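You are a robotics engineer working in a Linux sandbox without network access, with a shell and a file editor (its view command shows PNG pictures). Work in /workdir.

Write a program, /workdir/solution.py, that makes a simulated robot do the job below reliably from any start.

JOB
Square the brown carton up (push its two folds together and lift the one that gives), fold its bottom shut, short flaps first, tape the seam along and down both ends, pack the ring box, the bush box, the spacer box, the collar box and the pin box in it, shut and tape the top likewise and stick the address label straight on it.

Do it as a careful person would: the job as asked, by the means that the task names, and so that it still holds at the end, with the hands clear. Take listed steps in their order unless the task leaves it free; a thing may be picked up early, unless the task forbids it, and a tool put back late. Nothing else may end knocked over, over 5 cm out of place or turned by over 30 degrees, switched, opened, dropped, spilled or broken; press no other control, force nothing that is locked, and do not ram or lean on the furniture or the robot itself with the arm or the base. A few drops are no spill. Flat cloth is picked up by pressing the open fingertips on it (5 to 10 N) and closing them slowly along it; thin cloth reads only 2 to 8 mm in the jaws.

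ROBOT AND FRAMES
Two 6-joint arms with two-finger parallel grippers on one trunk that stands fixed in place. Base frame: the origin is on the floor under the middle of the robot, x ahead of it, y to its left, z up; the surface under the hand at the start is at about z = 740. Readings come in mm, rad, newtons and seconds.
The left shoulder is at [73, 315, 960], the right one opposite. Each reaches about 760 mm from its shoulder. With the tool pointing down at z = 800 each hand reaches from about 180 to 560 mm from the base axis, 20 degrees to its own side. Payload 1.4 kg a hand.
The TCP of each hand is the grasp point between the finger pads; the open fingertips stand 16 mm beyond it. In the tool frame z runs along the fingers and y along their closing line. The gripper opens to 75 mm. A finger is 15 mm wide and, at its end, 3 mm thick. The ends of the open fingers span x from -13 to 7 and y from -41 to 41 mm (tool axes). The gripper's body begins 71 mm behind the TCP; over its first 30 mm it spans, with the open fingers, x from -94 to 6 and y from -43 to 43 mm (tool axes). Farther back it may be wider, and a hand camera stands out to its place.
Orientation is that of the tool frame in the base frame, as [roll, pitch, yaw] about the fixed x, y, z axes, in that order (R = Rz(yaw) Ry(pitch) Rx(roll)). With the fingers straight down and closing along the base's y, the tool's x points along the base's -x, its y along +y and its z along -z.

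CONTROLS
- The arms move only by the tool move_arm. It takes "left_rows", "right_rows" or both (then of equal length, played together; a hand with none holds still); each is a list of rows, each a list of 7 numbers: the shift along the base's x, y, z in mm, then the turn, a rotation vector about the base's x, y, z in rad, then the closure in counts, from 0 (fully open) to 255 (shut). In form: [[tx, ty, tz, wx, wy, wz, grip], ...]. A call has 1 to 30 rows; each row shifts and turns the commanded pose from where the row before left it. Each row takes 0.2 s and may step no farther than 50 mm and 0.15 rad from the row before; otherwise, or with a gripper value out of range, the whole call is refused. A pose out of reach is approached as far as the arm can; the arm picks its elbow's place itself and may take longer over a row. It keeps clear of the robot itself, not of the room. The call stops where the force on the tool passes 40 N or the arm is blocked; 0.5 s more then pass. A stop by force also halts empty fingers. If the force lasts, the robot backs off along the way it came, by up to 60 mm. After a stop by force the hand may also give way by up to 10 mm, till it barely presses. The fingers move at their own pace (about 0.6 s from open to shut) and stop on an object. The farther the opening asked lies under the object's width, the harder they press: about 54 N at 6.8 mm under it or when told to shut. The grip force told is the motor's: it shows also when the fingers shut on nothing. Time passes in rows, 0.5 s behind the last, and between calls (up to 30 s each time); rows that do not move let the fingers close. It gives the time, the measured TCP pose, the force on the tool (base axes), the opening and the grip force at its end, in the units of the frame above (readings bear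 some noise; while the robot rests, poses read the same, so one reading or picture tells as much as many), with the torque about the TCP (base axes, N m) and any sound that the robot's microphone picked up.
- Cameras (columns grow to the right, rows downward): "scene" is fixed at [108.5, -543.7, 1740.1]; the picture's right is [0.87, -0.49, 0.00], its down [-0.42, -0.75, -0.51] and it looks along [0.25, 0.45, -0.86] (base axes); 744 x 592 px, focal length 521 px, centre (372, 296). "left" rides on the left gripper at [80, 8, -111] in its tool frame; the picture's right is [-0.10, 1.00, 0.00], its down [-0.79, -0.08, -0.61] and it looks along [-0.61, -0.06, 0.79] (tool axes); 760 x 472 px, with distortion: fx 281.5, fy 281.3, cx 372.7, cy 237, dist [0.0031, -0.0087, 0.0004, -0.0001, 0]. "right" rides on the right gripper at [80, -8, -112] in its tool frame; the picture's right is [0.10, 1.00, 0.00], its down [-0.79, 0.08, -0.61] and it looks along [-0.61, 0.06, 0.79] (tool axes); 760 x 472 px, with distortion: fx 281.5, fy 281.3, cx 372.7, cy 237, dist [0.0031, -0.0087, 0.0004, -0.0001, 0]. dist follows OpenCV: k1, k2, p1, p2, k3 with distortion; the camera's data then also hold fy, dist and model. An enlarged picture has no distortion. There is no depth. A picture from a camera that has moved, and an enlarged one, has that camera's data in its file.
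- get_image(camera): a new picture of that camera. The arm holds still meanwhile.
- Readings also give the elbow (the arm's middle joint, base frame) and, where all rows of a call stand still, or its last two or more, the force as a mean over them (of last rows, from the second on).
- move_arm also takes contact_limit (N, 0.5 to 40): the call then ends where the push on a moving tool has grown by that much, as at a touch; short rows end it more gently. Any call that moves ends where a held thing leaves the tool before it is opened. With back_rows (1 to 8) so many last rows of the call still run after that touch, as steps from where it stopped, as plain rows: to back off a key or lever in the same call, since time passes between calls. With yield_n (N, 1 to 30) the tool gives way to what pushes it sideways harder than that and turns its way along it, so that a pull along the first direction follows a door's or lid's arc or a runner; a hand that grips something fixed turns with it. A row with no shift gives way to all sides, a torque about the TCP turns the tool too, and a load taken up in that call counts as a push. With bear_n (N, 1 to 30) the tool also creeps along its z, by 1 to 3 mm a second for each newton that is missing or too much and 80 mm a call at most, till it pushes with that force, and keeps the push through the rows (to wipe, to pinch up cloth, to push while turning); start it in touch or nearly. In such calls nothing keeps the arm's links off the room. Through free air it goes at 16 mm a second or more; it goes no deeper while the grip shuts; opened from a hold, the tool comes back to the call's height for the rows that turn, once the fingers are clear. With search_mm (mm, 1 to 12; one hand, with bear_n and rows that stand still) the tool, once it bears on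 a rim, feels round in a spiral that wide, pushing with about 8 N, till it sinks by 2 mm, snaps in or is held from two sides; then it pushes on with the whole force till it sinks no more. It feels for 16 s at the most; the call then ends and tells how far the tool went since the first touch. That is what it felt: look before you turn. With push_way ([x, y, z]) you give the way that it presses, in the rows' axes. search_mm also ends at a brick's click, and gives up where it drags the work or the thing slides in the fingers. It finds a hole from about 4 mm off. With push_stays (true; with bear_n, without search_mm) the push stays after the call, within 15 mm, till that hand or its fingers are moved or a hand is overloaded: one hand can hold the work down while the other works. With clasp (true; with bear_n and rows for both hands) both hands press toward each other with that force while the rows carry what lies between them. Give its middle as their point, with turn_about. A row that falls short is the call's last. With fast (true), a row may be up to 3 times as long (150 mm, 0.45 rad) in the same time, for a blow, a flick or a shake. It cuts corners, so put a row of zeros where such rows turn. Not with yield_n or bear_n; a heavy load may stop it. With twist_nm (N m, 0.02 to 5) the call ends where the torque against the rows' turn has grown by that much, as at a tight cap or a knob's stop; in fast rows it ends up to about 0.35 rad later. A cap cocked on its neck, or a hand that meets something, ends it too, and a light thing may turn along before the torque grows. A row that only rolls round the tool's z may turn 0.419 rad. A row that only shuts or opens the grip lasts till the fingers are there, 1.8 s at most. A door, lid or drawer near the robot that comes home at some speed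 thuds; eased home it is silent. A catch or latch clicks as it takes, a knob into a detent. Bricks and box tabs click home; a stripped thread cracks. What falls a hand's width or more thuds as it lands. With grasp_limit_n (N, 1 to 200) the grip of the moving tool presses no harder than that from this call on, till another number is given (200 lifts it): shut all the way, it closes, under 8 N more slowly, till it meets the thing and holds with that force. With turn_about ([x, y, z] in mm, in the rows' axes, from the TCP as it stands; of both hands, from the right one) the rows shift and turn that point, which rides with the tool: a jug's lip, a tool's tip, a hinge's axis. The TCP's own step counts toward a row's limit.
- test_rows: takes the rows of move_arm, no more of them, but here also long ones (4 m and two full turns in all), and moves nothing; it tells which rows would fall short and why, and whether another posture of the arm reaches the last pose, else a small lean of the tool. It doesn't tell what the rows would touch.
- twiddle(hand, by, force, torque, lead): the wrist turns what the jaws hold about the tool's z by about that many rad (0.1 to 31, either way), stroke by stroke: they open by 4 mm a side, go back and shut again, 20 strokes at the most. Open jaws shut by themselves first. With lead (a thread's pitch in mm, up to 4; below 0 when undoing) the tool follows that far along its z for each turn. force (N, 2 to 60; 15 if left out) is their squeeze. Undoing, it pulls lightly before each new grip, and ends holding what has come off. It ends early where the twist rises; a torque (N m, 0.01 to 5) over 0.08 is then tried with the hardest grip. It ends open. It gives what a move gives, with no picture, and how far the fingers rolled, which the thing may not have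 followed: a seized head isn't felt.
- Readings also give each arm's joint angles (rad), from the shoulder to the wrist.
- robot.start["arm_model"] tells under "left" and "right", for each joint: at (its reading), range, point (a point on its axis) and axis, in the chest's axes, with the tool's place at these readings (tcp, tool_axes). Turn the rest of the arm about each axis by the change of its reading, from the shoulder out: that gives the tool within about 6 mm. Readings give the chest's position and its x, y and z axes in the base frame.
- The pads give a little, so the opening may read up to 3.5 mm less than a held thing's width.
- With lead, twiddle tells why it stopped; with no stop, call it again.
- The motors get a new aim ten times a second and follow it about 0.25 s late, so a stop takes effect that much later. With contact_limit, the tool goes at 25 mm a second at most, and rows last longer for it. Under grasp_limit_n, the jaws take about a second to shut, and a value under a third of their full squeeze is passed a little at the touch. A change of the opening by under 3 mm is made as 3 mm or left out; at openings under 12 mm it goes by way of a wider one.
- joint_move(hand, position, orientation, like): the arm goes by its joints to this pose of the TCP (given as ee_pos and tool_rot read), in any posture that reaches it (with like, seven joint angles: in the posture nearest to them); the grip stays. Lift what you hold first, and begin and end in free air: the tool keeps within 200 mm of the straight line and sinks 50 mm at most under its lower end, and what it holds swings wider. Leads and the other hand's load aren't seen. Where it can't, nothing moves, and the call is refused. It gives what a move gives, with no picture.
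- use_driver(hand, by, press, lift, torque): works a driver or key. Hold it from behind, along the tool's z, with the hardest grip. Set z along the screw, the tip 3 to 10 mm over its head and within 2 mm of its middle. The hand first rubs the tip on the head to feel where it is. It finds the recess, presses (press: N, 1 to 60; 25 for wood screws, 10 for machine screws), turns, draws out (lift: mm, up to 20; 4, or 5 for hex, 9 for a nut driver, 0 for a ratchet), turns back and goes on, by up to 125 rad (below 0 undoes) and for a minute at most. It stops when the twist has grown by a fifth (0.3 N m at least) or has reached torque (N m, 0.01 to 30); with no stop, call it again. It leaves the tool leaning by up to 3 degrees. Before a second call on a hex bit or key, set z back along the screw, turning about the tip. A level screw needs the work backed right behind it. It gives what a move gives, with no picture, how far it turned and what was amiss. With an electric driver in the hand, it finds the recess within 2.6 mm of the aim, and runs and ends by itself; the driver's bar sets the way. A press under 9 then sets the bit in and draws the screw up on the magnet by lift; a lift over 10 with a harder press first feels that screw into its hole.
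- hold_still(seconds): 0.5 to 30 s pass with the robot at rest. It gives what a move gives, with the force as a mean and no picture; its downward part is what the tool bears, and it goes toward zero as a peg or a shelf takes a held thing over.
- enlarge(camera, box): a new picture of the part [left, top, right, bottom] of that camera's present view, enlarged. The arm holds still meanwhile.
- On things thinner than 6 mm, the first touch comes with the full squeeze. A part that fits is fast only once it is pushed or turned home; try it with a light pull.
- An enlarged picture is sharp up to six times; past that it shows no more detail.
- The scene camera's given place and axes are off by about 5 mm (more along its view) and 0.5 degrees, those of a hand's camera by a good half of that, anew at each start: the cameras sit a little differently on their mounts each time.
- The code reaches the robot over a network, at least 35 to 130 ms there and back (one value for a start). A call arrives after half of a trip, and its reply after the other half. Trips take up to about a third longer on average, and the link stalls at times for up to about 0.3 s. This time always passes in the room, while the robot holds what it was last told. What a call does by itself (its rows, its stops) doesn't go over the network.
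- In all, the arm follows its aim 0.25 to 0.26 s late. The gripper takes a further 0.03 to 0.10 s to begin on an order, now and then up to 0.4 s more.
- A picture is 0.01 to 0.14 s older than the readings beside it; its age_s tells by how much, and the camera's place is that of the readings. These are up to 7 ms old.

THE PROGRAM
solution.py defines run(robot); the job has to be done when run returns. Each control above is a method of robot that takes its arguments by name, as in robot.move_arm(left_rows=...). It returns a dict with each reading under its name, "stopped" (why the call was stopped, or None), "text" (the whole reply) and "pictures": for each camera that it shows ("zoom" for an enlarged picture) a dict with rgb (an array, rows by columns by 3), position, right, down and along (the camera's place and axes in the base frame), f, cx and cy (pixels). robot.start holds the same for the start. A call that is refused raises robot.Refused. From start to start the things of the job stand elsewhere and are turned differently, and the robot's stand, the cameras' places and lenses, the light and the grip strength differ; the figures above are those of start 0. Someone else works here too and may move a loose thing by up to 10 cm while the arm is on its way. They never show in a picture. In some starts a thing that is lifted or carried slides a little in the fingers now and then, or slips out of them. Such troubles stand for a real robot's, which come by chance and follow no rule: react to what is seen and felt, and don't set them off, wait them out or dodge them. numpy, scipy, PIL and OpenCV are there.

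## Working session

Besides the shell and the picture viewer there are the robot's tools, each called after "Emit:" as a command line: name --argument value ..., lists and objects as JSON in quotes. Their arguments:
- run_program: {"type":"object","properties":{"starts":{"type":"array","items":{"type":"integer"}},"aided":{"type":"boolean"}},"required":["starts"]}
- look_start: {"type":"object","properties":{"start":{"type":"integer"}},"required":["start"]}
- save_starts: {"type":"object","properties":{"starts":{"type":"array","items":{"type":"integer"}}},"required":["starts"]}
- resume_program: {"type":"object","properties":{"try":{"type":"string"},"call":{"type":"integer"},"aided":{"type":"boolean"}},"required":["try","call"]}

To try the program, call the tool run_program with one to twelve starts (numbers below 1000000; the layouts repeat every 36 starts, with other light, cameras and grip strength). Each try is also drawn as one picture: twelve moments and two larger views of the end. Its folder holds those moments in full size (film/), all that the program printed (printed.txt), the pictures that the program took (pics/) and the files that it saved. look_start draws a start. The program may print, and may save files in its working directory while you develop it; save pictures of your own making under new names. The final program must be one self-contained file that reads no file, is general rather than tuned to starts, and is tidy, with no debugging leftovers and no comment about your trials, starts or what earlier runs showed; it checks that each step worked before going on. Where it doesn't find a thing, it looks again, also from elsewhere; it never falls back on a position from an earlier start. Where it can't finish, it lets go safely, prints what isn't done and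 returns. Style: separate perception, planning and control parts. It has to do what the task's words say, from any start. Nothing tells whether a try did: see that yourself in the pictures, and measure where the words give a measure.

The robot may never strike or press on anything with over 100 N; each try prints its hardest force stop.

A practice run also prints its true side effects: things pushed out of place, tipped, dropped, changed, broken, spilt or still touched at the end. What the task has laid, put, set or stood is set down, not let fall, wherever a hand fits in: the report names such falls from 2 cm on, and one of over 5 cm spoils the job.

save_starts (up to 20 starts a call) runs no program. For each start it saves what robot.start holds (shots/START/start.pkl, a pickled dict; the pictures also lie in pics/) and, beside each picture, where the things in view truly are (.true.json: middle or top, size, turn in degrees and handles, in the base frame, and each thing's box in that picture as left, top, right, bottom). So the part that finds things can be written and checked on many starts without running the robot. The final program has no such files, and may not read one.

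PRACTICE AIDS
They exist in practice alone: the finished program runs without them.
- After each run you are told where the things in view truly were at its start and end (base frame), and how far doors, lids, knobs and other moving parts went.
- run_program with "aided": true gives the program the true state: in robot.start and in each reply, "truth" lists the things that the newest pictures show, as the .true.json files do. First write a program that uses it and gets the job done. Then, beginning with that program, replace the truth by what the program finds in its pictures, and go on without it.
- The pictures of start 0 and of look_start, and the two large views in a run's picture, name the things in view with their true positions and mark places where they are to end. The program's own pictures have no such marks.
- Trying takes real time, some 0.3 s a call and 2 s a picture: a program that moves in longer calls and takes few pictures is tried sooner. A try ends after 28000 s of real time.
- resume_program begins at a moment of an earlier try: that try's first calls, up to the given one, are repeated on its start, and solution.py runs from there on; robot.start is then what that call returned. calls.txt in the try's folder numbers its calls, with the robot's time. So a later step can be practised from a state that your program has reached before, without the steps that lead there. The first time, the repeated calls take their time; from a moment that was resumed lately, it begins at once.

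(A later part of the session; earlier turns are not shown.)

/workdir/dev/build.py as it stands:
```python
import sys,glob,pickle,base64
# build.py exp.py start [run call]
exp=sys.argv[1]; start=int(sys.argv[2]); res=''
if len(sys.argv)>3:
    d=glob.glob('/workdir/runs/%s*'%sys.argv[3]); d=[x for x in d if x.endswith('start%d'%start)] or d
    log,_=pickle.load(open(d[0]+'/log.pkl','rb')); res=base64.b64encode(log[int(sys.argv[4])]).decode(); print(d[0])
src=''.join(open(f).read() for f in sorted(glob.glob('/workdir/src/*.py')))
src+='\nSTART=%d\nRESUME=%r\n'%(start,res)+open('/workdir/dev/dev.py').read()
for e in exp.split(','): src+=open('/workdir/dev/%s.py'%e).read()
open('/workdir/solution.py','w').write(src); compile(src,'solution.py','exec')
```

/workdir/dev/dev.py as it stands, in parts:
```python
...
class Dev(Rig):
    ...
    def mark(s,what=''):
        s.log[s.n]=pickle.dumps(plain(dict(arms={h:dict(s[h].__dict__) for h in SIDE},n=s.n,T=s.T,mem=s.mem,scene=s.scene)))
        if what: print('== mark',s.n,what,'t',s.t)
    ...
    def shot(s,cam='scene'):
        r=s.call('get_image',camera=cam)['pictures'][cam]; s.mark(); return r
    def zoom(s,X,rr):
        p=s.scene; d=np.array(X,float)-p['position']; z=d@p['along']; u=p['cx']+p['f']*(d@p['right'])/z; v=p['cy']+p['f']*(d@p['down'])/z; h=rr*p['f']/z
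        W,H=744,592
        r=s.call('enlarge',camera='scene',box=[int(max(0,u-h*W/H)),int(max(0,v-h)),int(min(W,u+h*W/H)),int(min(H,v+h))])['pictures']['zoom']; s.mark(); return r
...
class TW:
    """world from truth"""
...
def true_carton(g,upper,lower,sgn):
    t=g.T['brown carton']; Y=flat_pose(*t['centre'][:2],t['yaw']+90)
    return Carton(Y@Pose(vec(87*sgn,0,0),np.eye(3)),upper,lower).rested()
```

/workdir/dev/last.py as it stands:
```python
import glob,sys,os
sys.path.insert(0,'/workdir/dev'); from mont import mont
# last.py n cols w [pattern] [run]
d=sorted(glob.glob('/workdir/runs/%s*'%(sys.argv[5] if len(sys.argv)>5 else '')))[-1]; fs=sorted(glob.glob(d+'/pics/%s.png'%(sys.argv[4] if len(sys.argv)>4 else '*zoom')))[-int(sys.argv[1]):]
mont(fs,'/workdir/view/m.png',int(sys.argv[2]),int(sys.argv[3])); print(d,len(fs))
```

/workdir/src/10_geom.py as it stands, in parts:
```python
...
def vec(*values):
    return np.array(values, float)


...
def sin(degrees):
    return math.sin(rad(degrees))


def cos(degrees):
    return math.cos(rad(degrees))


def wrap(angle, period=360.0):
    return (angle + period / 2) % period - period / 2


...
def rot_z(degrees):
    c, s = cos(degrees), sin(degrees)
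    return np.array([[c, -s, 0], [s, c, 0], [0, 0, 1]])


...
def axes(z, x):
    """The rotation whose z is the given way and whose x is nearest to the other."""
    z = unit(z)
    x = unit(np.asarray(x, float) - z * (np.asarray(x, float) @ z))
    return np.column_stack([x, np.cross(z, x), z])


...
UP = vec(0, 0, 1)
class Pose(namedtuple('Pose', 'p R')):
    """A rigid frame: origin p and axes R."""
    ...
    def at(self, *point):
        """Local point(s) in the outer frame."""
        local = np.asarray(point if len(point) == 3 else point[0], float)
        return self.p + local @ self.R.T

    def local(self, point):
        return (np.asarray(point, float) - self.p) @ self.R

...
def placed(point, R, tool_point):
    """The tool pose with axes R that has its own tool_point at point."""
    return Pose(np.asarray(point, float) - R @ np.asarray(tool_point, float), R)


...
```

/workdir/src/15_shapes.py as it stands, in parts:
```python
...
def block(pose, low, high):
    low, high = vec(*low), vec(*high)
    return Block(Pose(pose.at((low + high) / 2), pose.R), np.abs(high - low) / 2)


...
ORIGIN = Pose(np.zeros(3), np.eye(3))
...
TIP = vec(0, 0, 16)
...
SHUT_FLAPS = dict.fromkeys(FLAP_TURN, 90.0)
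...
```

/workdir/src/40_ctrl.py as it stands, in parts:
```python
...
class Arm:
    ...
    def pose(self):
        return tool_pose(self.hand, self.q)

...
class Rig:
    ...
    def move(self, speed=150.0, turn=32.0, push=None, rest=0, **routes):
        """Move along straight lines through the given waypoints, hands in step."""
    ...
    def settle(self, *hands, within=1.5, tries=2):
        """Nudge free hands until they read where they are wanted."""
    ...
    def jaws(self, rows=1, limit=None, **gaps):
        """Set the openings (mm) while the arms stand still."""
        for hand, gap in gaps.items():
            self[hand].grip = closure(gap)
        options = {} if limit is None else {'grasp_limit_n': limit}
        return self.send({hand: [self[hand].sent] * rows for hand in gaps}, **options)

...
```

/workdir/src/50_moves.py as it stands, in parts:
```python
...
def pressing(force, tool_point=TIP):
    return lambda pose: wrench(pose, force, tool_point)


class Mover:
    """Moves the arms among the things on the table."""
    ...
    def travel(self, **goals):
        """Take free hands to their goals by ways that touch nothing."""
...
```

View /workdir/view/m.png

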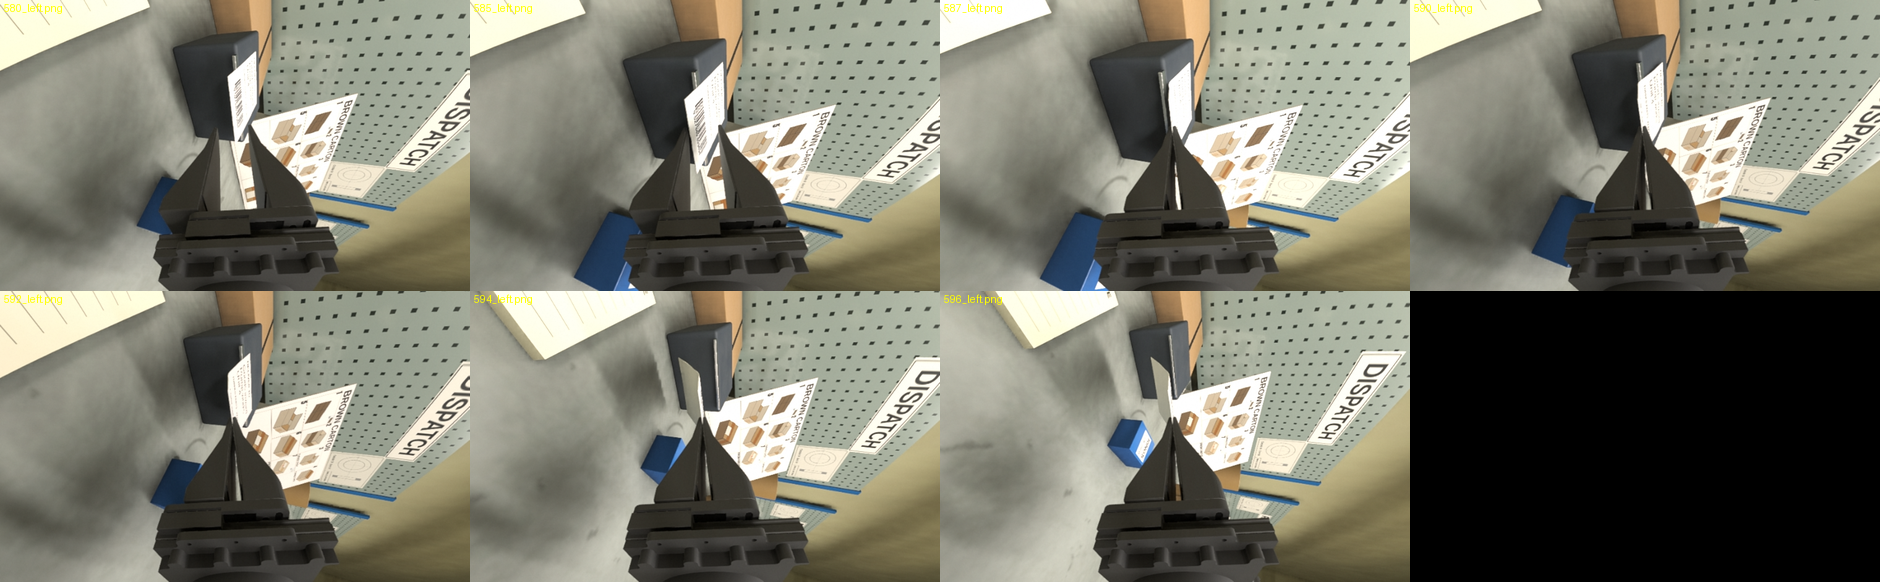

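```bash
cd /workdir && cat > dev/e4.py <<'E'
def pinch(F,x,z,pitch,roll=1): return F@placed((x,0,z),axes((cos(pitch),0,-sin(pitch)),(0,roll,0)),TIP)
def dab(L,x,y,z,lean=25): return L@placed((x,y,z),axes((-sin(lean),0,-cos(lean)),(1,0,0)),(0,0,16))
@guarded
def run(g):
    W=TW(g,true_carton(g,SHUT_FLAPS,SHUT_FLAPS,-1)); M=Mover(g,W); S=W.carton.seam; print(S.p)
    L=S@Pose(vec(0,42,0),rot_z(180)); g.mem['L']=L
    def tell(): 
        t=g.T['address label']; print('label',L.local(t['centre']),wrap(t['yaw']+90-L.yaw,180),t['size'],t['tilt'],vec(*t['foot_top_z'])-L.p[2],g['left'].force)
    g['left'].carried=[block(ORIGIN,(-38,-45,0),(38,45,110))]
    M.travel(left=pinch(L,-42,90,20),right=dab(L,130,0,70)); g['left'].carried=[]; g.settle('left'); g.zoom(L.p,130); tell(); g.shot('right'); g.mark('over')
    for z in (60,45,30,15):
        M.move(40,left=pinch(L,-42,z,20)); g.settle('left'); g.zoom(L.p,130); tell()
    g.shot('right'); g.shot('left')
    M.move(40,left=pinch(L,-42,8,28)); g.settle('left'); g.zoom(L.p,130); tell(); g.mark('low')
    g.jaws(right=0); M.move(80,right=dab(L,42,0,20)); g.settle('right')
    M.move(30,push={'right':pressing(-5*UP)},rest=2,right=dab(L,42,0,0)); print(L.local(g['right'].pose.at(TIP))); g.zoom(L.p,130); tell(); g.mark('pressed')
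E
python3 dev/build.py e4 6 053 509
```

```text
/workdir/runs/053_start6
```

Emit:
resume_program --try "053_start6" --call 509 --aided true

```text
start 6: the program ran to its end; ended at 855 s after 34 calls; force stops 0; side effects: order label is still touched; picture: runs/054_start6/film.png
truly, at the start (base frame, mm): brown carton middle [502.0, 14.0, 742.0], turned -88.0 degrees; ring box middle [533.0, 234.0, 760.0], turned -174.0 degrees; brown carton inside top [457.0, 13.0, 828.0], turned -88.0 degrees; bush box middle [364.0, 417.0, 757.0], turned -82.0 degrees; spacer box middle [357.0, 302.0, 755.0], turned 174.0 degrees; collar box middle [513.0, 358.0, 756.0], turned 44.0 degrees; pin box middle [321.0, -524.0, 754.0], turned 103.0 degrees; address label middle [632.0, 310.0, 815.0], turned -103.0 degrees; red tape gun middle [484.0, -373.0, 769.0], turned -3.0 degrees; brown carton right bottom flap middle [417.0, -193.0, 745.0], turned to -0.0 degrees (shut 90.0, open 0.0); brown carton back bottom flap middle [412.0, -158.0, 752.0], turned to 0.0 degrees (shut 90.0, open 0.0); delivery note pad middle [530.0, 470.0, 746.0], turned -93.0 degrees; twine spool middle [610.0, -570.0, 785.0], turned -90.0 degrees; brown carton back wall middle [506.0, -156.0, 752.0], turned to 178.0 degrees (shut 90.0, open 0.0); brown carton right top flap middle [597.0, -188.0, 745.0], turned to -0.0 degrees (shut 90.0, open 0.0)
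truly, at the end (base frame, mm): brown carton middle [536.0, -21.0, 792.0], turned -61.0 degrees; ring box middle [492.0, 241.0, 760.0], turned -175.0 degrees; address label middle [420.0, -83.0, 854.0], turned -152.0 degrees; brown carton back top flap middle [423.0, -87.0, 843.0], turned to 90.1 degrees (shut 90.0, open 0.0); brown carton left top flap middle [424.0, 6.0, 839.0], turned to 89.9 degrees (shut 90.0, open 0.0); brown carton right top flap middle [498.0, -134.0, 837.0], turned to 92.7 degrees (shut 90.0, open 0.0); brown carton back wall middle [385.0, -107.0, 792.0], turned to 91.4 degrees (shut 90.0, open 0.0); brown carton left wall middle [402.0, 43.0, 792.0], turned to 88.6 degrees (shut 90.0, open 0.0); brown carton front top flap middle [498.0, -41.0, 843.0], turned to 90.2 degrees (shut 90.0, open 0.0); brown carton right wall middle [519.0, -171.0, 792.0], turned to 88.6 degrees (shut 90.0, open 0.0); red tape gun middle [355.0, -416.0, 769.0], turned -81.0 degrees; leaflet middle [776.0, -34.0, 873.0], turned -94.0 degrees; label feeder middle [657.0, 305.0, 777.0], turned -103.0 degrees
truly, parts that move: brown carton right bottom flap turns from 90 (shut) to 0 (open) degrees: -0 at the start, -0 to -0 on the way, -0 at the end; brown carton back bottom flap turns from 90 (shut) to 0 (open) degrees: 0 at the start, 0 to 0 on the way, 0 at the end; brown carton back wall turns from 90 (shut) to 0 (open) degrees: 178 at the start, 91.4 to 178 on the way, 91.4 at the end; brown carton right top flap turns from 90 (shut) to 0 (open) degrees: -0 at the start, -0 to 92.7 on the way, 92.7 at the end; brown carton right wall turns from 90 (shut) to 0 (open) degrees: 88.6 at the start, 88.6 to 88.6 on the way, 88.6 at the end; brown carton back top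 flap turns from 90 (shut) to 0 (open) degrees: 90.3 at the start, 90.1 to 90.3 on the way, 90.1 at the end; brown carton front top flap turns from 90 (shut) to 0 (open) degrees: 90.2 at the start, 90.2 to 90.2 on the way, 90.2 at the end; brown carton left top flap turns from 90 (shut) to 0 (open) degrees: 90 at the start, 89.9 to 90 on the way, 89.9 at the end
[459.2 -61.8 844.7]
  !! reach right [ 484.3 -212.3  925.6] [   8.3   43.    57.1   88.    67.6 -110.4] 0.0
label [-4.2 -4.7 75.3] -0.9999999999999858 [76.0, 114.0, 0.0] 34 [ 45.3 104.3] [-0.8 -0.2 -5.4]
== mark 515 over t 825.8
label [-7.8 -2.8 41.3] -0.9999999999999858 [76.0, 114.0, 0.0] 35 [11.3 71.3] [-2.   0.  -6.5]
label [-6.  -3.7 26.3] 1.4210854715202004e-14 [76.0, 114.0, 0.0] 30 [ 0.3 53.3] [-0.9 -0.4 -6.7]
label [-3.8 -3.8 18.3] -0.9999999999999858 [76.0, 114.0, 0.0] 20 [ 0.3 37.3] [-1.2 -0.4 -5.9]
label [ 3.  -1.7 14.3] -0.9999999999999858 [76.0, 114.0, 0.0] 15 [ 0.3 28.3] [ 0.2  0.9 -5.1]
label [ 0.3 -2.5  9.3] 1.4210854715202004e-14 [76.0, 114.0, 0.0] 1 [ 0.3 18.3] [-2.3  1.6 -5.4]
== mark 537 low t 846.9
[42.  -6.5 -2. ]
label [ 0.3 -2.5  9.3] 1.4210854715202004e-14 [76.0, 114.0, 0.0] 0 [ 0.3 18.3] [-1.2  1.5 -5.3]
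== mark 543 pressed t 855.0
```

```bash
cd /workdir && python3 dev/last.py 12 4 470 '*'
```

```text
/workdir/runs/054_start6 11
```

View /workdir/view/m.png

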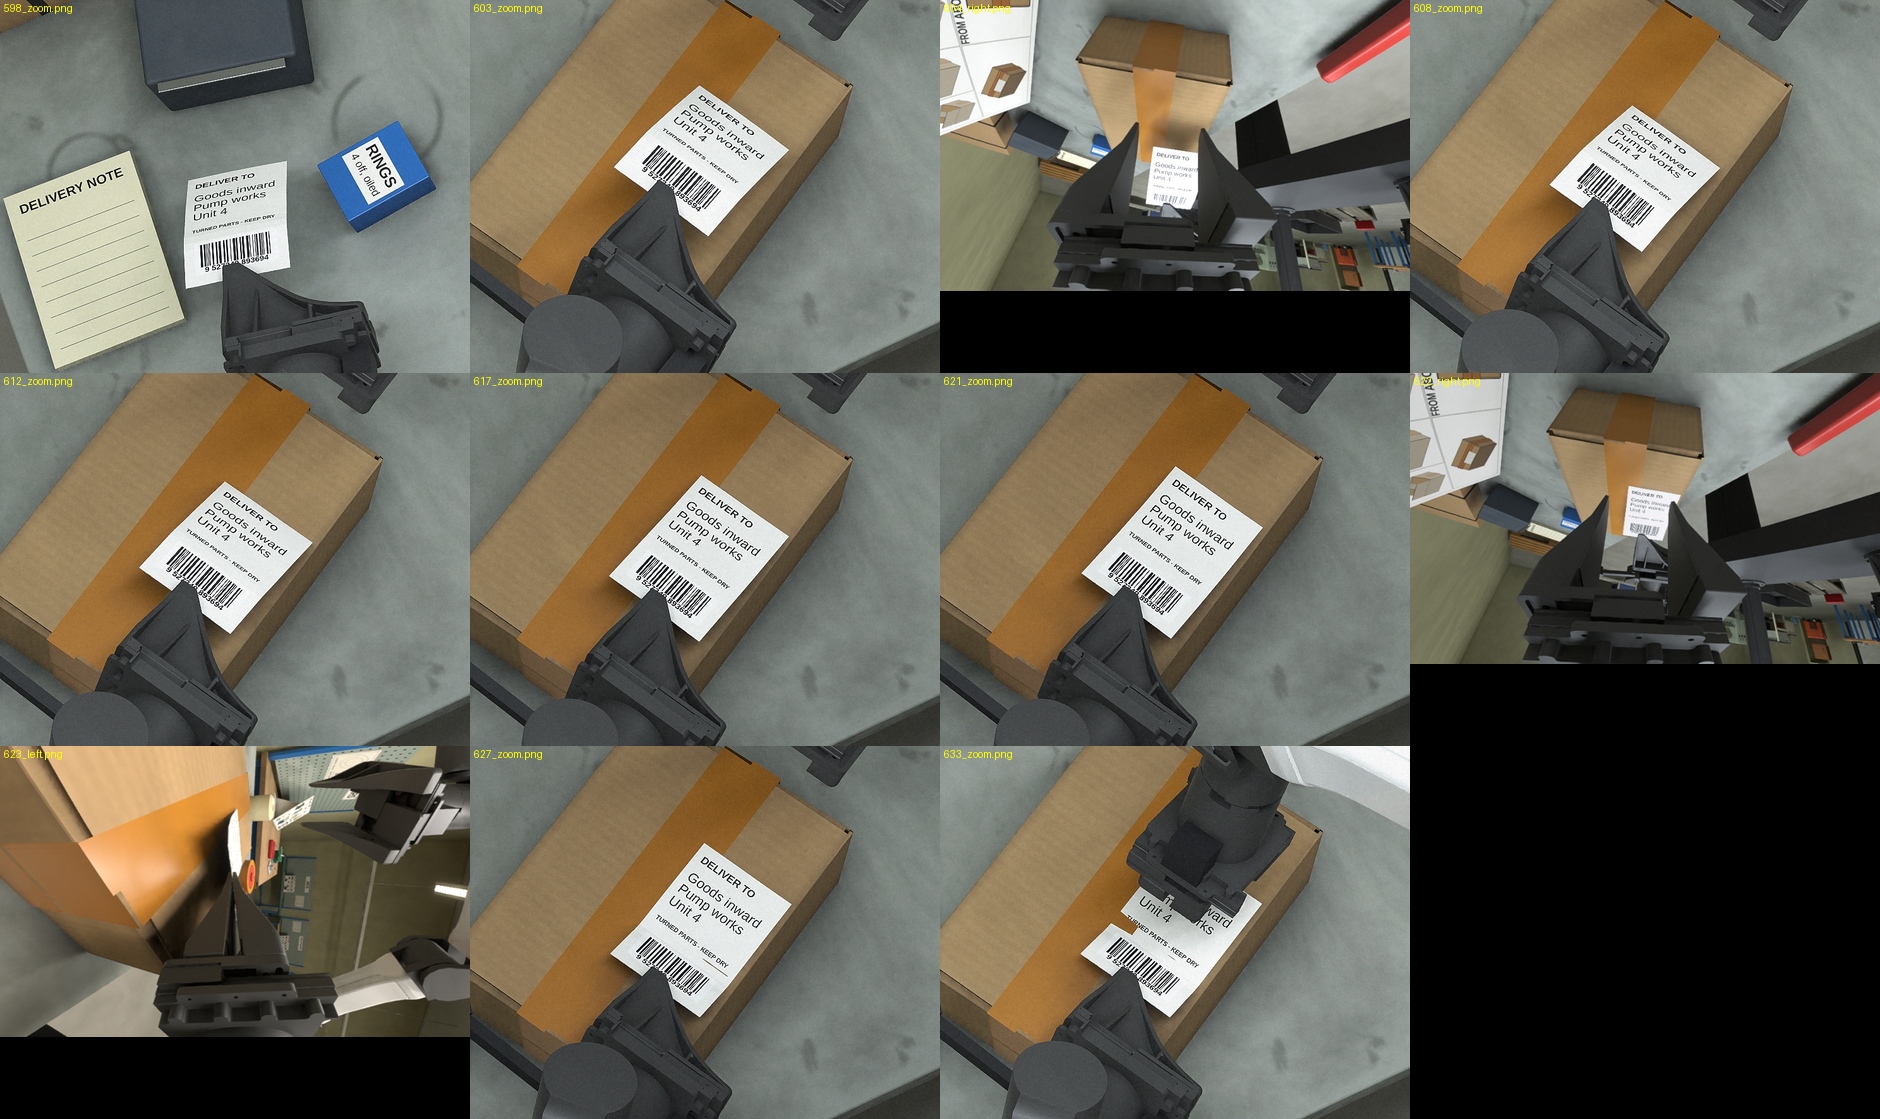

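View /workdir/runs/054_start6/pics/633_zoom.png

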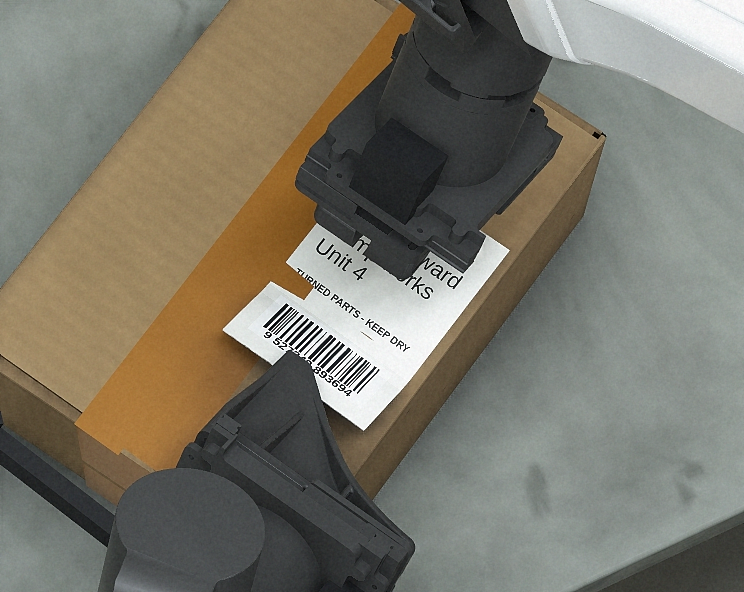

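```bash
cd /workdir && cat > dev/e5.py <<'E'
def pinch(F,x,z,pitch,roll=1): return F@placed((x,0,z),axes((cos(pitch),0,-sin(pitch)),(0,roll,0)),TIP)
def dab(L,x,y,z,lean=25): return L@placed((x,y,z),axes((-sin(lean),0,-cos(lean)),(1,0,0)),(0,0,16))
@guarded
def run(g):
    W=TW(g,true_carton(g,SHUT_FLAPS,SHUT_FLAPS,-1)); M=Mover(g,W); S=W.carton.seam; L=g.mem['L']
    def tell(): 
        t=g.T['address label']; print('label',L.local(t['centre']),wrap(t['yaw']+90-L.yaw,180),t['size'],t['tilt'],vec(*t['foot_top_z'])-L.p[2],g['left'].force)
    M.move(40,right=[dab(L,42,0,12),dab(L,5,0,14,35)]); g.zoom(L.p,110); tell()
    M.move(30,push={'right':pressing(-6*UP)},rest=2,right=dab(L,5,0,0,35)); g.zoom(L.p,110); tell()
    g.jaws(2,left=9); g.zoom(L.p,110); tell(); g.mark('opened')
    for x,z in ((-55,10),(-70,12),(-100,20)):
        M.move(30,left=pinch(L,x,z,28)); g.zoom(L.p,110); tell()
    M.move(left=pinch(L,-190,70,28)); g.mark('away')
    M.move(40,right=[dab(L,5,0,14,35),dab(L,-38,0,25,35)]); g.zoom(L.p,110); tell()
    M.move(30,push={'right':pressing(-6*UP)},rest=2,right=dab(L,-38,0,0,35)); g.zoom(L.p,110); tell()
    M.move(40,right=[dab(L,-38,0,25,35)]); M.move(right=dab(L,130,0,70,35)); g.zoom(L.p,110); tell(); g.shot('left'); g.mark('done')
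E
python3 dev/build.py e5 6 054 543
```

```text
/workdir/runs/054_start6
```

Emit:
resume_program --try "054_start6" --call 543 --aided true

```text
start 6: the program ran to its end; ended at 875 s after 21 calls; force stops 0; side effects: none; picture: runs/055_start6/film.png
truly, at the start (base frame, mm): brown carton middle [502.0, 14.0, 742.0], turned -88.0 degrees; ring box middle [533.0, 234.0, 760.0], turned -174.0 degrees; brown carton inside top [457.0, 13.0, 828.0], turned -88.0 degrees; bush box middle [364.0, 417.0, 757.0], turned -82.0 degrees; spacer box middle [357.0, 302.0, 755.0], turned 174.0 degrees; collar box middle [513.0, 358.0, 756.0], turned 44.0 degrees; pin box middle [321.0, -524.0, 754.0], turned 103.0 degrees; address label middle [632.0, 310.0, 815.0], turned -103.0 degrees; red tape gun middle [484.0, -373.0, 769.0], turned -3.0 degrees; brown carton right bottom flap middle [417.0, -193.0, 745.0], turned to -0.0 degrees (shut 90.0, open 0.0); brown carton back bottom flap middle [412.0, -158.0, 752.0], turned to 0.0 degrees (shut 90.0, open 0.0); delivery note pad middle [530.0, 470.0, 746.0], turned -93.0 degrees; twine spool middle [610.0, -570.0, 785.0], turned -90.0 degrees; brown carton back wall middle [506.0, -156.0, 752.0], turned to 178.0 degrees (shut 90.0, open 0.0); brown carton right top flap middle [597.0, -188.0, 745.0], turned to -0.0 degrees (shut 90.0, open 0.0)
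truly, at the end (base frame, mm): brown carton middle [536.0, -21.0, 792.0], turned -61.0 degrees; ring box middle [492.0, 241.0, 760.0], turned -175.0 degrees; address label middle [419.0, -81.0, 846.0], turned -152.0 degrees; brown carton right top flap middle [498.0, -133.0, 837.0], turned to 92.7 degrees (shut 90.0, open 0.0); brown carton right wall middle [519.0, -171.0, 792.0], turned to 88.6 degrees (shut 90.0, open 0.0); brown carton left wall middle [402.0, 43.0, 792.0], turned to 88.6 degrees (shut 90.0, open 0.0); brown carton left top flap middle [424.0, 6.0, 839.0], turned to 89.8 degrees (shut 90.0, open 0.0); brown carton back top flap middle [423.0, -87.0, 843.0], turned to 90.1 degrees (shut 90.0, open 0.0); brown carton front top flap middle [498.0, -41.0, 843.0], turned to 90.1 degrees (shut 90.0, open 0.0); brown carton left bottom flap middle [424.0, 6.0, 745.0], turned to 89.7 degrees (shut 90.0, open 0.0); brown carton back wall middle [385.0, -107.0, 792.0], turned to 91.4 degrees (shut 90.0, open 0.0); leaflet middle [776.0, -34.0, 873.0], turned -94.0 degrees; red tape gun middle [355.0, -416.0, 769.0], turned -81.0 degrees; oiled paper roll middle [840.0, -450.0, 865.0], turned -90.0 degrees; twine spool middle [610.0, -570.0, 785.0], turned -90.0 degrees; label feeder middle [657.0, 305.0, 777.0], turned -103.0 degrees
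truly, parts that move: brown carton right bottom flap turns from 90 (shut) to 0 (open) degrees: -0 at the start, -0 to -0 on the way, -0 at the end; brown carton back bottom flap turns from 90 (shut) to 0 (open) degrees: 0 at the start, 0 to 0 on the way, 0 at the end; brown carton back wall turns from 90 (shut) to 0 (open) degrees: 178 at the start, 91.4 to 178 on the way, 91.4 at the end; brown carton right top flap turns from 90 (shut) to 0 (open) degrees: -0 at the start, -0 to 92.7 on the way, 92.7 at the end; brown carton right wall turns from 90 (shut) to 0 (open) degrees: 88.6 at the start, 88.6 to 88.6 on the way, 88.6 at the end; brown carton back top flap turns from 90 (shut) to 0 (open) degrees: 90.3 at the start, 90.1 to 90.3 on the way, 90.1 at the end; brown carton left wall turns from 90 (shut) to 0 (open) degrees: 88.6 at the start, 88.6 to 88.6 on the way, 88.6 at the end; brown carton left top flap turns from 90 (shut) to 0 (open) degrees: 90 at the start, 89.8 to 90 on the way, 89.8 at the end
label [ 0.3 -2.5  9.3] 1.4210854715202004e-14 [76.0, 114.0, 0.0] 0 [ 0.3 18.3] [-3.1  0.1 -4.1]
label [ 0.3 -2.5  9.3] 1.4210854715202004e-14 [76.0, 114.0, 0.0] 0 [ 0.3 18.3] [-1.6  1.8 -4.8]
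label [ 0.3 -2.5  9.3] 1.4210854715202004e-14 [76.0, 114.0, 0.0] 0 [ 0.3 18.3] [-0.9  0.9 -3.6]
== mark 549 opened t 860.1
label [-2.  -2.5  1.3] 1.4210854715202004e-14 [76.0, 114.0, 0.0] 0 [0.3 2.3] [ 1.3 -4.2 -4. ]
label [-2.  -2.5  1.3] 1.4210854715202004e-14 [76.0, 114.0, 0.0] 0 [0.3 2.3] [ 1.9 -5.  -5. ]
label [-2.  -2.5  1.3] 1.4210854715202004e-14 [76.0, 114.0, 0.0] 0 [0.3 2.3] [ 1.9 -4.3 -4.4]
== mark 556 away t 866.5
label [-2.  -2.5  1.3] 1.4210854715202004e-14 [76.0, 114.0, 0.0] 0 [0.3 2.3] [ 4.  -5.3 -1.9]
label [-2.  -2.5  1.3] 1.4210854715202004e-14 [76.0, 114.0, 0.0] 0 [0.3 2.3] [ 3.9 -4.3 -2.5]
  !! reach right [ 487.4 -204.4  927.8] [   5.4   51.6   43.7   99.7   58.  -116.9] -11.7
label [-2.  -2.5  1.3] 1.4210854715202004e-14 [76.0, 114.0, 0.0] 0 [0.3 2.3] [ 3.5 -3.9 -0.9]
== mark 564 done t 874.7
```

```bash
cd /workdir && python3 dev/last.py 10 4 470 '*'
```

```text
/workdir/runs/055_start6 10
```

View /workdir/view/m.png

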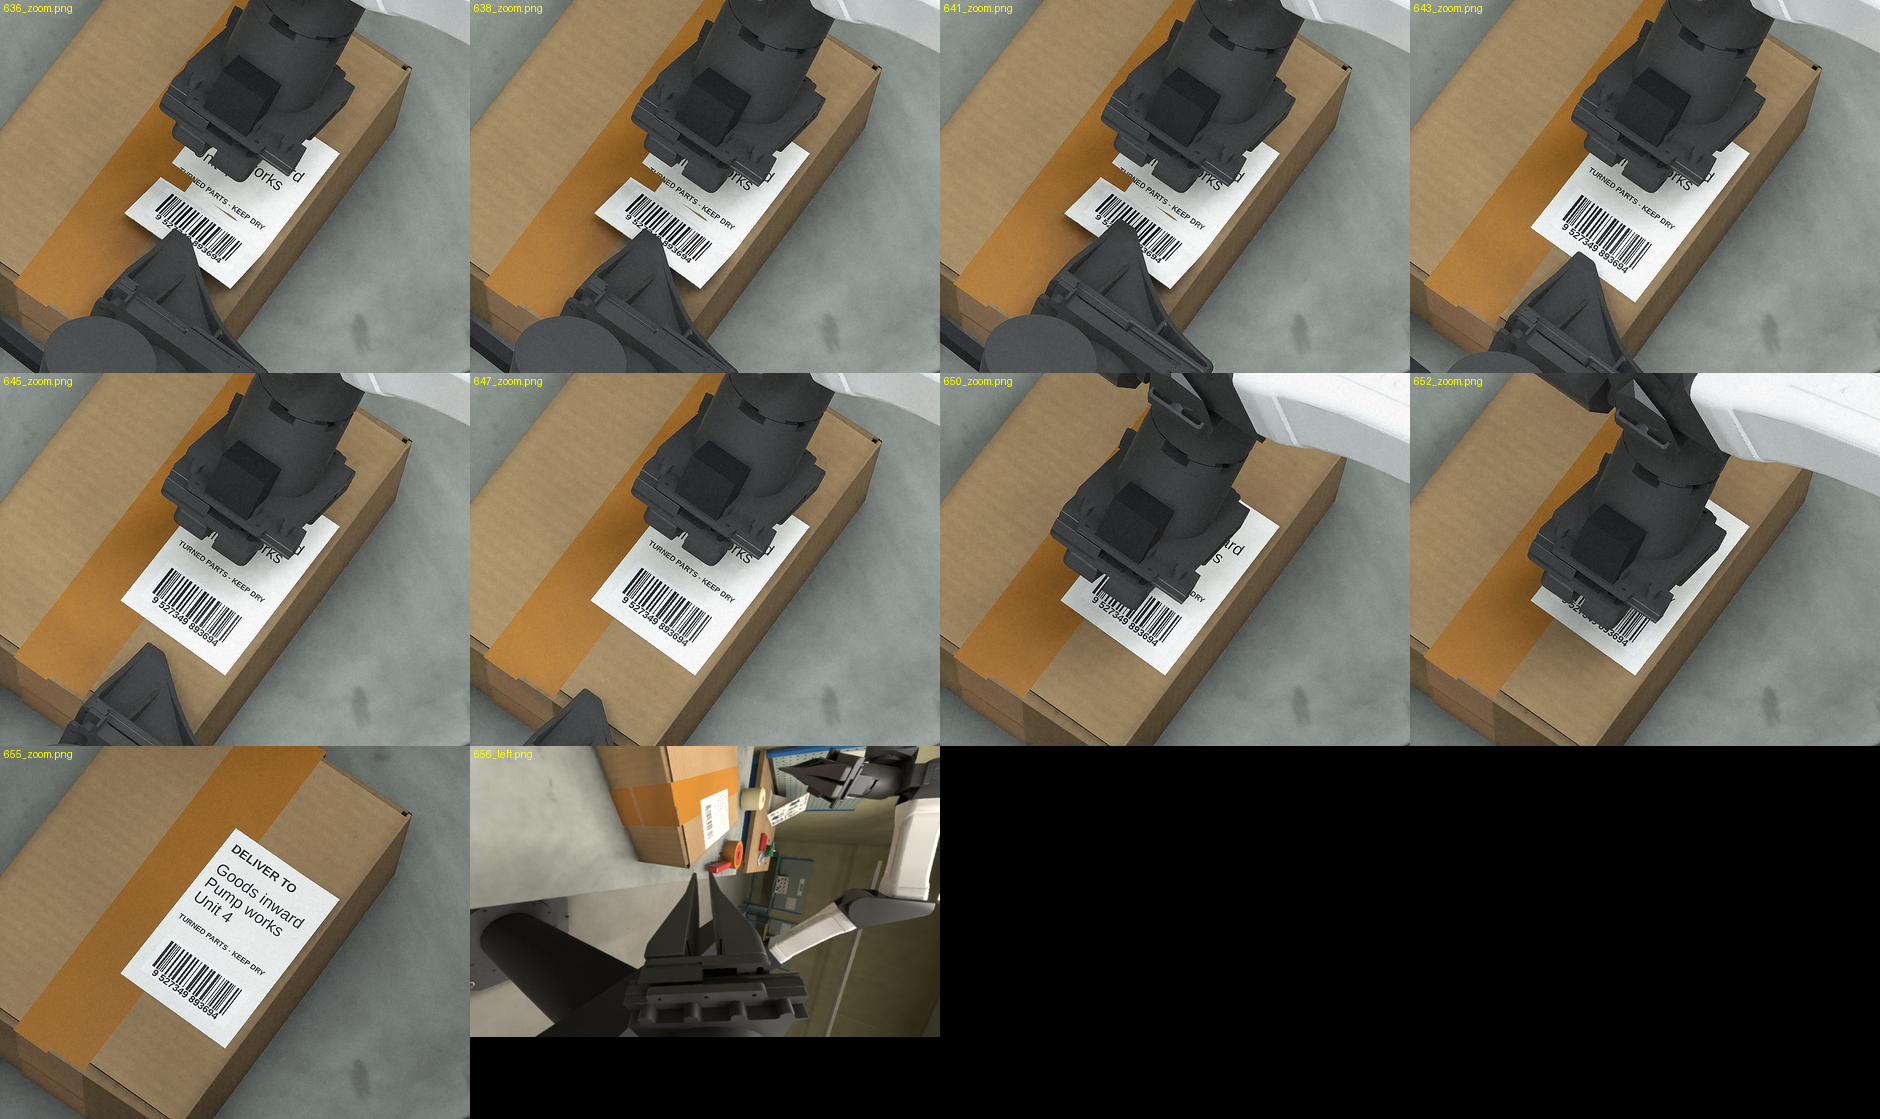

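```bash
cd /workdir && for i in 12 13 14 15 16 17 18 19 20; do echo "#### e$i"; cat dev/old/e$i.py; done; ls runs
```

```text
#### e12
@guarded
def run(g):
    K=carton(g)
    def L(y,z,lean): return K@placed((0,y,z),rot_x(-lean)@rot_y(-12)@DOWN,TIP)
    def R(y,z,lean): return K@placed((0,y,z),rot_x(lean)@rot_y(-12)@DOWN,TIP)
    def Q(y,z,lean): return K@placed((0,y,z),rot_x(lean)@rot_y(-5)@DOWN,(0,-39,16))
    for h in SIDE: g.home_command(h,g[h].pose.shifted(10,0,10))
    for h in SIDE: g[h].grip=SHUT
    g.swing(left=L(70,120,0),right=R(-200,120,0))
    g.move(left=L(70,25,0),right=R(-200,25,0))
    g.move(40,left=L(70,-10,0),right=R(-200,-10,0))
    K=flat_pose(405,50,0)
    g.move(80,left=L(70,-10,0),right=R(-200,-10,0))
    g.move(80,left=L(70,50,0),right=R(-200,50,0))
    g.see(K.at(0,-80,60)); K=carton(g); g['right'].grip=OPEN
    g.move(left=L(135,40,0),right=Q(-305,40,32)); check(g,'right',Q(-305,0,32),75); check(g,'left',L(135,0,0),0)
    g.move(40,left=L(135,-6,0),right=Q(-305,-6,32)); g.mark('down')
    g.see(K.at(0,-80,60)); tipzoom(g,'right',180)
    for y in (-285,-272):
        g.move(30,left=L(122,-6,0),right=Q(y,-6,32))
        g.see(K.at(0,-80,60)); tipzoom(g,'right',180)
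    for y,z in ((-270,10),(-268,25),(-264,45),(-255,70)):
        g.move(30,right=Q(y,z,32))
        g.see(K.at(0,-80,60)); tipzoom(g,'right',180)
#### e13
@guarded
def run(g):
    K=carton(g)
    for h in SIDE: g[h].aim=g[h].pose
    for F in (4,7,10,13,16,20,25):
        g.move(30,push={'left':force(0,-F,-1),'right':force(0,F,0)},rest=3,left=g['left'].aim,right=g['right'].aim)
        print('F',F,g['left'].force,g['right'].force)
        g.see(K.at(0,-80,60))
        if max(abs(t['now']-(178 if 'back' in k else 2)) for k,t in g.T.items() if 'wall' in k)>15: break
#### e14
def opened(g): return max([abs(t['now']-(178 if 'back' in k else 2)) for k,t in g.T.items() if 'wall' in k] or [0])
@guarded
def run(g):
    K=carton(g)
    def L(y,z,lean): return K@placed((0,y,z),rot_x(-lean)@rot_z(90)@DOWN,(6,0,16))
    def R(y,z,lean): return K@placed((0,y,z),rot_x(lean)@rot_z(-90)@DOWN,(6,0,16))
    print(L(0,0,0).R[:,0],R(0,0,0).R[:,0])
    g.move(left=L(100,90,8),right=R(-260,90,-6))
    g.move(left=L(130,30,8),right=R(-300,30,-6)); check(g,'right',R(-300,0,-6),0); check(g,'left',L(130,0,8),0)
    g.move(40,left=L(130,-4,8),right=R(-300,-4,-6)); g.mark('down')
    g.move(30,left=L(120,-3,8),right=R(-290,-3,-6))
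    g.see(K.at(0,-80,60)); tipzoom(g,'right',180); tipzoom(g,'left',180)
    for F in (8,16,24,32):
        g.move(30,push={'left':force(0,-F,0),'right':force(0,F,0)},rest=3,left=g['left'].aim,right=g['right'].aim)
        print('F',F,g['left'].force,g['right'].force)
        g.see(K.at(0,-80,60))
        if opened(g)>15: return
    for z in (8,16,30,50):
        g.move(30,push={'left':force(0,-F,0),'right':force(0,F,F*z/410)},rest=3,left=g['left'].aim,right=R(-290,z,-6-z/7))
        g.see(K.at(0,-80,60))
        if opened(g)>15: return
#### e15
@guarded
def run(g):
    K=carton(g); g.say=False
    def L(y,z,lean,yaw=90): return K@placed((0,y,z),rot_x(-lean)@rot_z(yaw)@DOWN,(6*sin(yaw),3*cos(yaw)*-1,16))
    def R(y,z,lean): return K@placed((0,y,z),rot_x(lean)@rot_z(-90)@DOWN,(6,0,16))
    for F in (5,9,13,17,21,25):
        P=lambda z:{'left':force(0,-F,0),'right':force(0,F,F*z/410)}
        g.move(30,push=P(0),rest=1,left=L(120,-1,8),right=R(-290,0,-6))
        g.move(30,push=P(25),rest=1,left=L(120,-1,8),right=R(-290,25,-8))
        print('F',F,g['left'].force,g['right'].force,g['right'].pose.p)
        g.see(K.at(0,-80,60))
        if opened(g)>6: break
        g.move(30,push=P(0),rest=1,left=L(120,-1,8),right=R(-290,0,-6))
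    g.say=True
    def at(th):
        return L(121,0,8+np.clip((th-30)*0.25,0,30),np.clip(90-(th-15)*3,0,90)),R(-122-170*cos(th),170*sin(th)-4,-6+th*0.1)
    def arc(a,b,F=2):
        P=[at(t) for t in np.linspace(a,b,8)]
        g.move(70,push={'left':force(0,-F,0),'right':force(0,F,0)},left=[p[0] for p in P],right=[p[1] for p in P]); g.see(K.at(0,-80,60))
    arc(14,30,8); arc(30,50,3); arc(50,70); arc(70,90); g.mark('square')
    g.move(50,right=g['right'].aim.shifted(0,-60,0)); g.see(K.at(0,-80,60))
    g.call('hold_still',seconds=5); g.see(K.at(0,-80,60))
#### e16
@guarded
def run(g):
    K=carton(g)
    def L(y,z,lean,yaw=90): return K@placed((0,y,z),rot_x(-lean)@rot_z(yaw)@DOWN,(6*sin(yaw),3*cos(yaw)*-1,16))
    def R(y,z,lean): return K@placed((0,y,z),rot_x(lean)@rot_z(-90)@DOWN,(6,0,16))
    def at(th):
        return L(123,0,8+np.clip((th-30)*0.3,0,30),np.clip(90-(th-20)*3,0,90)),R(-121-170*cos(th),170*sin(th)-2,-6+th*0.1)
    def arc(a,b,F=2):
        P=[at(t) for t in np.linspace(a,b,8)]
        g.move(70,push={'left':force(0,-F,0),'right':force(0,F,0)},left=[p[0] for p in P],right=[p[1] for p in P]); g.see(K.at(0,-80,60)); print(g['right'].force)
    arc(27,45,3); arc(45,65); arc(65,90); g.mark('square')
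    for d in (10,20,30):
        g.move(50,right=g['right'].aim.shifted(0,-d,0)); g.see(K.at(0,-80,60))
    g.call('hold_still',seconds=5); g.see(K.at(0,-80,60))
#### e17
@guarded
def run(g):
    K=carton(g)
    def L(y,z,lean): return K@placed((-30,y,z),rot_x(-lean)@rot_y(10)@DOWN,(0,-3,16))
    def R(y,z,lean): return K@placed((0,y,z),rot_x(lean)@rot_z(-90)@DOWN,(6,0,16))
    def at(th,back=0): return R(-122-170*cos(th)-back,170*sin(th)-8,5)
    def release(a,b):
        g.move(50,right=[at(t) for t in np.linspace(a,b,6)]); g.see(K.at(0,-80,60))
    release(70,60); release(60,50); 
    g.move(left=L(124,0,42)); check(g,'left',L(124,0,42),0)
    for top in (105,118):
        g.move(50,right=[at(t) for t in np.linspace(50,top,12)]); g.see(K.at(0,-80,60)); print(g['right'].force)
        release(top,85); release(85,70); release(70,55)
    g.call('hold_still',seconds=10); g.see(K.at(0,-80,60))
#### e18
@guarded
def run(g):
    K=carton(g)
    a=g['right'].aim
    g.move(100,right=[a.shifted(0,0,30),a.shifted(0,-40,45)]); g.see(K.at(0,-80,60))
    g.call('hold_still',seconds=3); g.see(K.at(0,-80,60))
    a=g['left'].aim
    g.move(100,left=[a.shifted(0,15,10),a.shifted(0,25,100)]); g.see(K.at(0,-80,60))
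    g.call('hold_still',seconds=10); g.see(K.at(0,-80,60))
#### e19
@guarded
def run(g):
    K=carton(g)
    g.call('hold_still',seconds=12); g.see(K.at(0,-80,60))
    a=g['right'].aim
    g.move(100,right=[a.shifted(0,0,30),a.shifted(0,-40,45)]); g.see(K.at(0,-80,60))
    a=g['left'].aim
    g.move(100,left=[a.shifted(0,15,10),a.shifted(0,25,150)]); g.see(K.at(0,-80,60))
    K=carton(g); th=opened(g); H=170*sin(th)+5; y=120-170*cos(th)-110
    # left presses the back wall's far half? no: just bend the back bottom flap outward with the right fingers
    R=rot_y(-50)@rot_z(-90)@DOWN
    def P(a,r=70,n=-4): return K@placed((-51-r*cos(a)+n*sin(a),y,H+r*sin(a)+n*cos(a)),rot_y(-55+max(0,a)*0.4)@rot_z(-75)@DOWN,TIP)
    g.move(right=[P(-15,105).shifted(0,0,150),P(-15,105)]); check(g,'right',P(-15,105),0)
    g.move(60,right=P(-15,65)); g.see(K.at(0,-80,60))
    for top in (30,60,90,120):
        g.move(70,right=[P(a,65) for a in np.linspace(-15,top,8)]); g.see(K.at(0,-80,60))
        g.move(70,right=[P(a,65) for a in np.linspace(top,-15,8)]); g.see(K.at(0,-80,60))
#### e20
@guarded
def run(g):
    K=carton(g)
    def L(y,z,lean): return K@placed((-30,y,z),rot_x(-lean)@rot_y(10)@DOWN,(0,-3,16))
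    def R(y,z,lean): return K@placed((0,y,z),rot_x(lean)@rot_z(-90)@DOWN,(6,0,16))
    def at(th,back=0): return R(-121-170*cos(th)-back,170*sin(th)-10,8)
    g.move(left=L(124,0,50)); g.see(K.at(0,-40,60))
    g.move(50,right=[at(t) for t in np.linspace(90,115,6)]); g.see(K.at(0,-40,60)); print(g['right'].force)
    g.move(50,right=[at(t) for t in np.linspace(115,135,6)]); g.see(K.at(0,-40,60)); print(g['right'].force)
    a=g['right'].aim
    g.move(50,right=[a.shifted(0,-30,25),a.shifted(0,-60,60)]); g.see(K.at(0,-40,60))
    g.move(50,right=[a.shifted(0,-120,90)]); g.see(K.at(0,-40,60))
    g.call('hold_still',seconds=3); g.see(K.at(0,-80,60))
    a=g['left'].aim
    g.move(100,left=[a.shifted(0,25,15),a.shifted(0,65,100)]); g.see(K.at(0,-80,60))
    g.call('hold_still',seconds=10); g.see(K.at(0,-80,60))
003_start11
003_start6
003_start9
004_start3
005_start24
005_start26
005_start6
006_start13
006_start6
007_start9
008_start11
009_start11
010_start6
011_start6
012_start6
013_start6
014_start6
015_start6
016_start6
017_start6
018_start6
019_start6
020_start6
021_start6
022_start6
023_start6
024_start1
024_start2
024_start6
025_start6
026_start6
027_start6
028_start6
029_start6
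030_start6
031_start6
032_start6
033_start6
034_start6
035_start6
036_start6
037_start6
038_start6
039_start6
040_start6
041_start6
042_start6
043_start6
044_start6
045_start6
046_start6
047_start6
048_start6
049_start6
050_start6
051_start6
052_start6
053_start6
054_start6
055_start6
```

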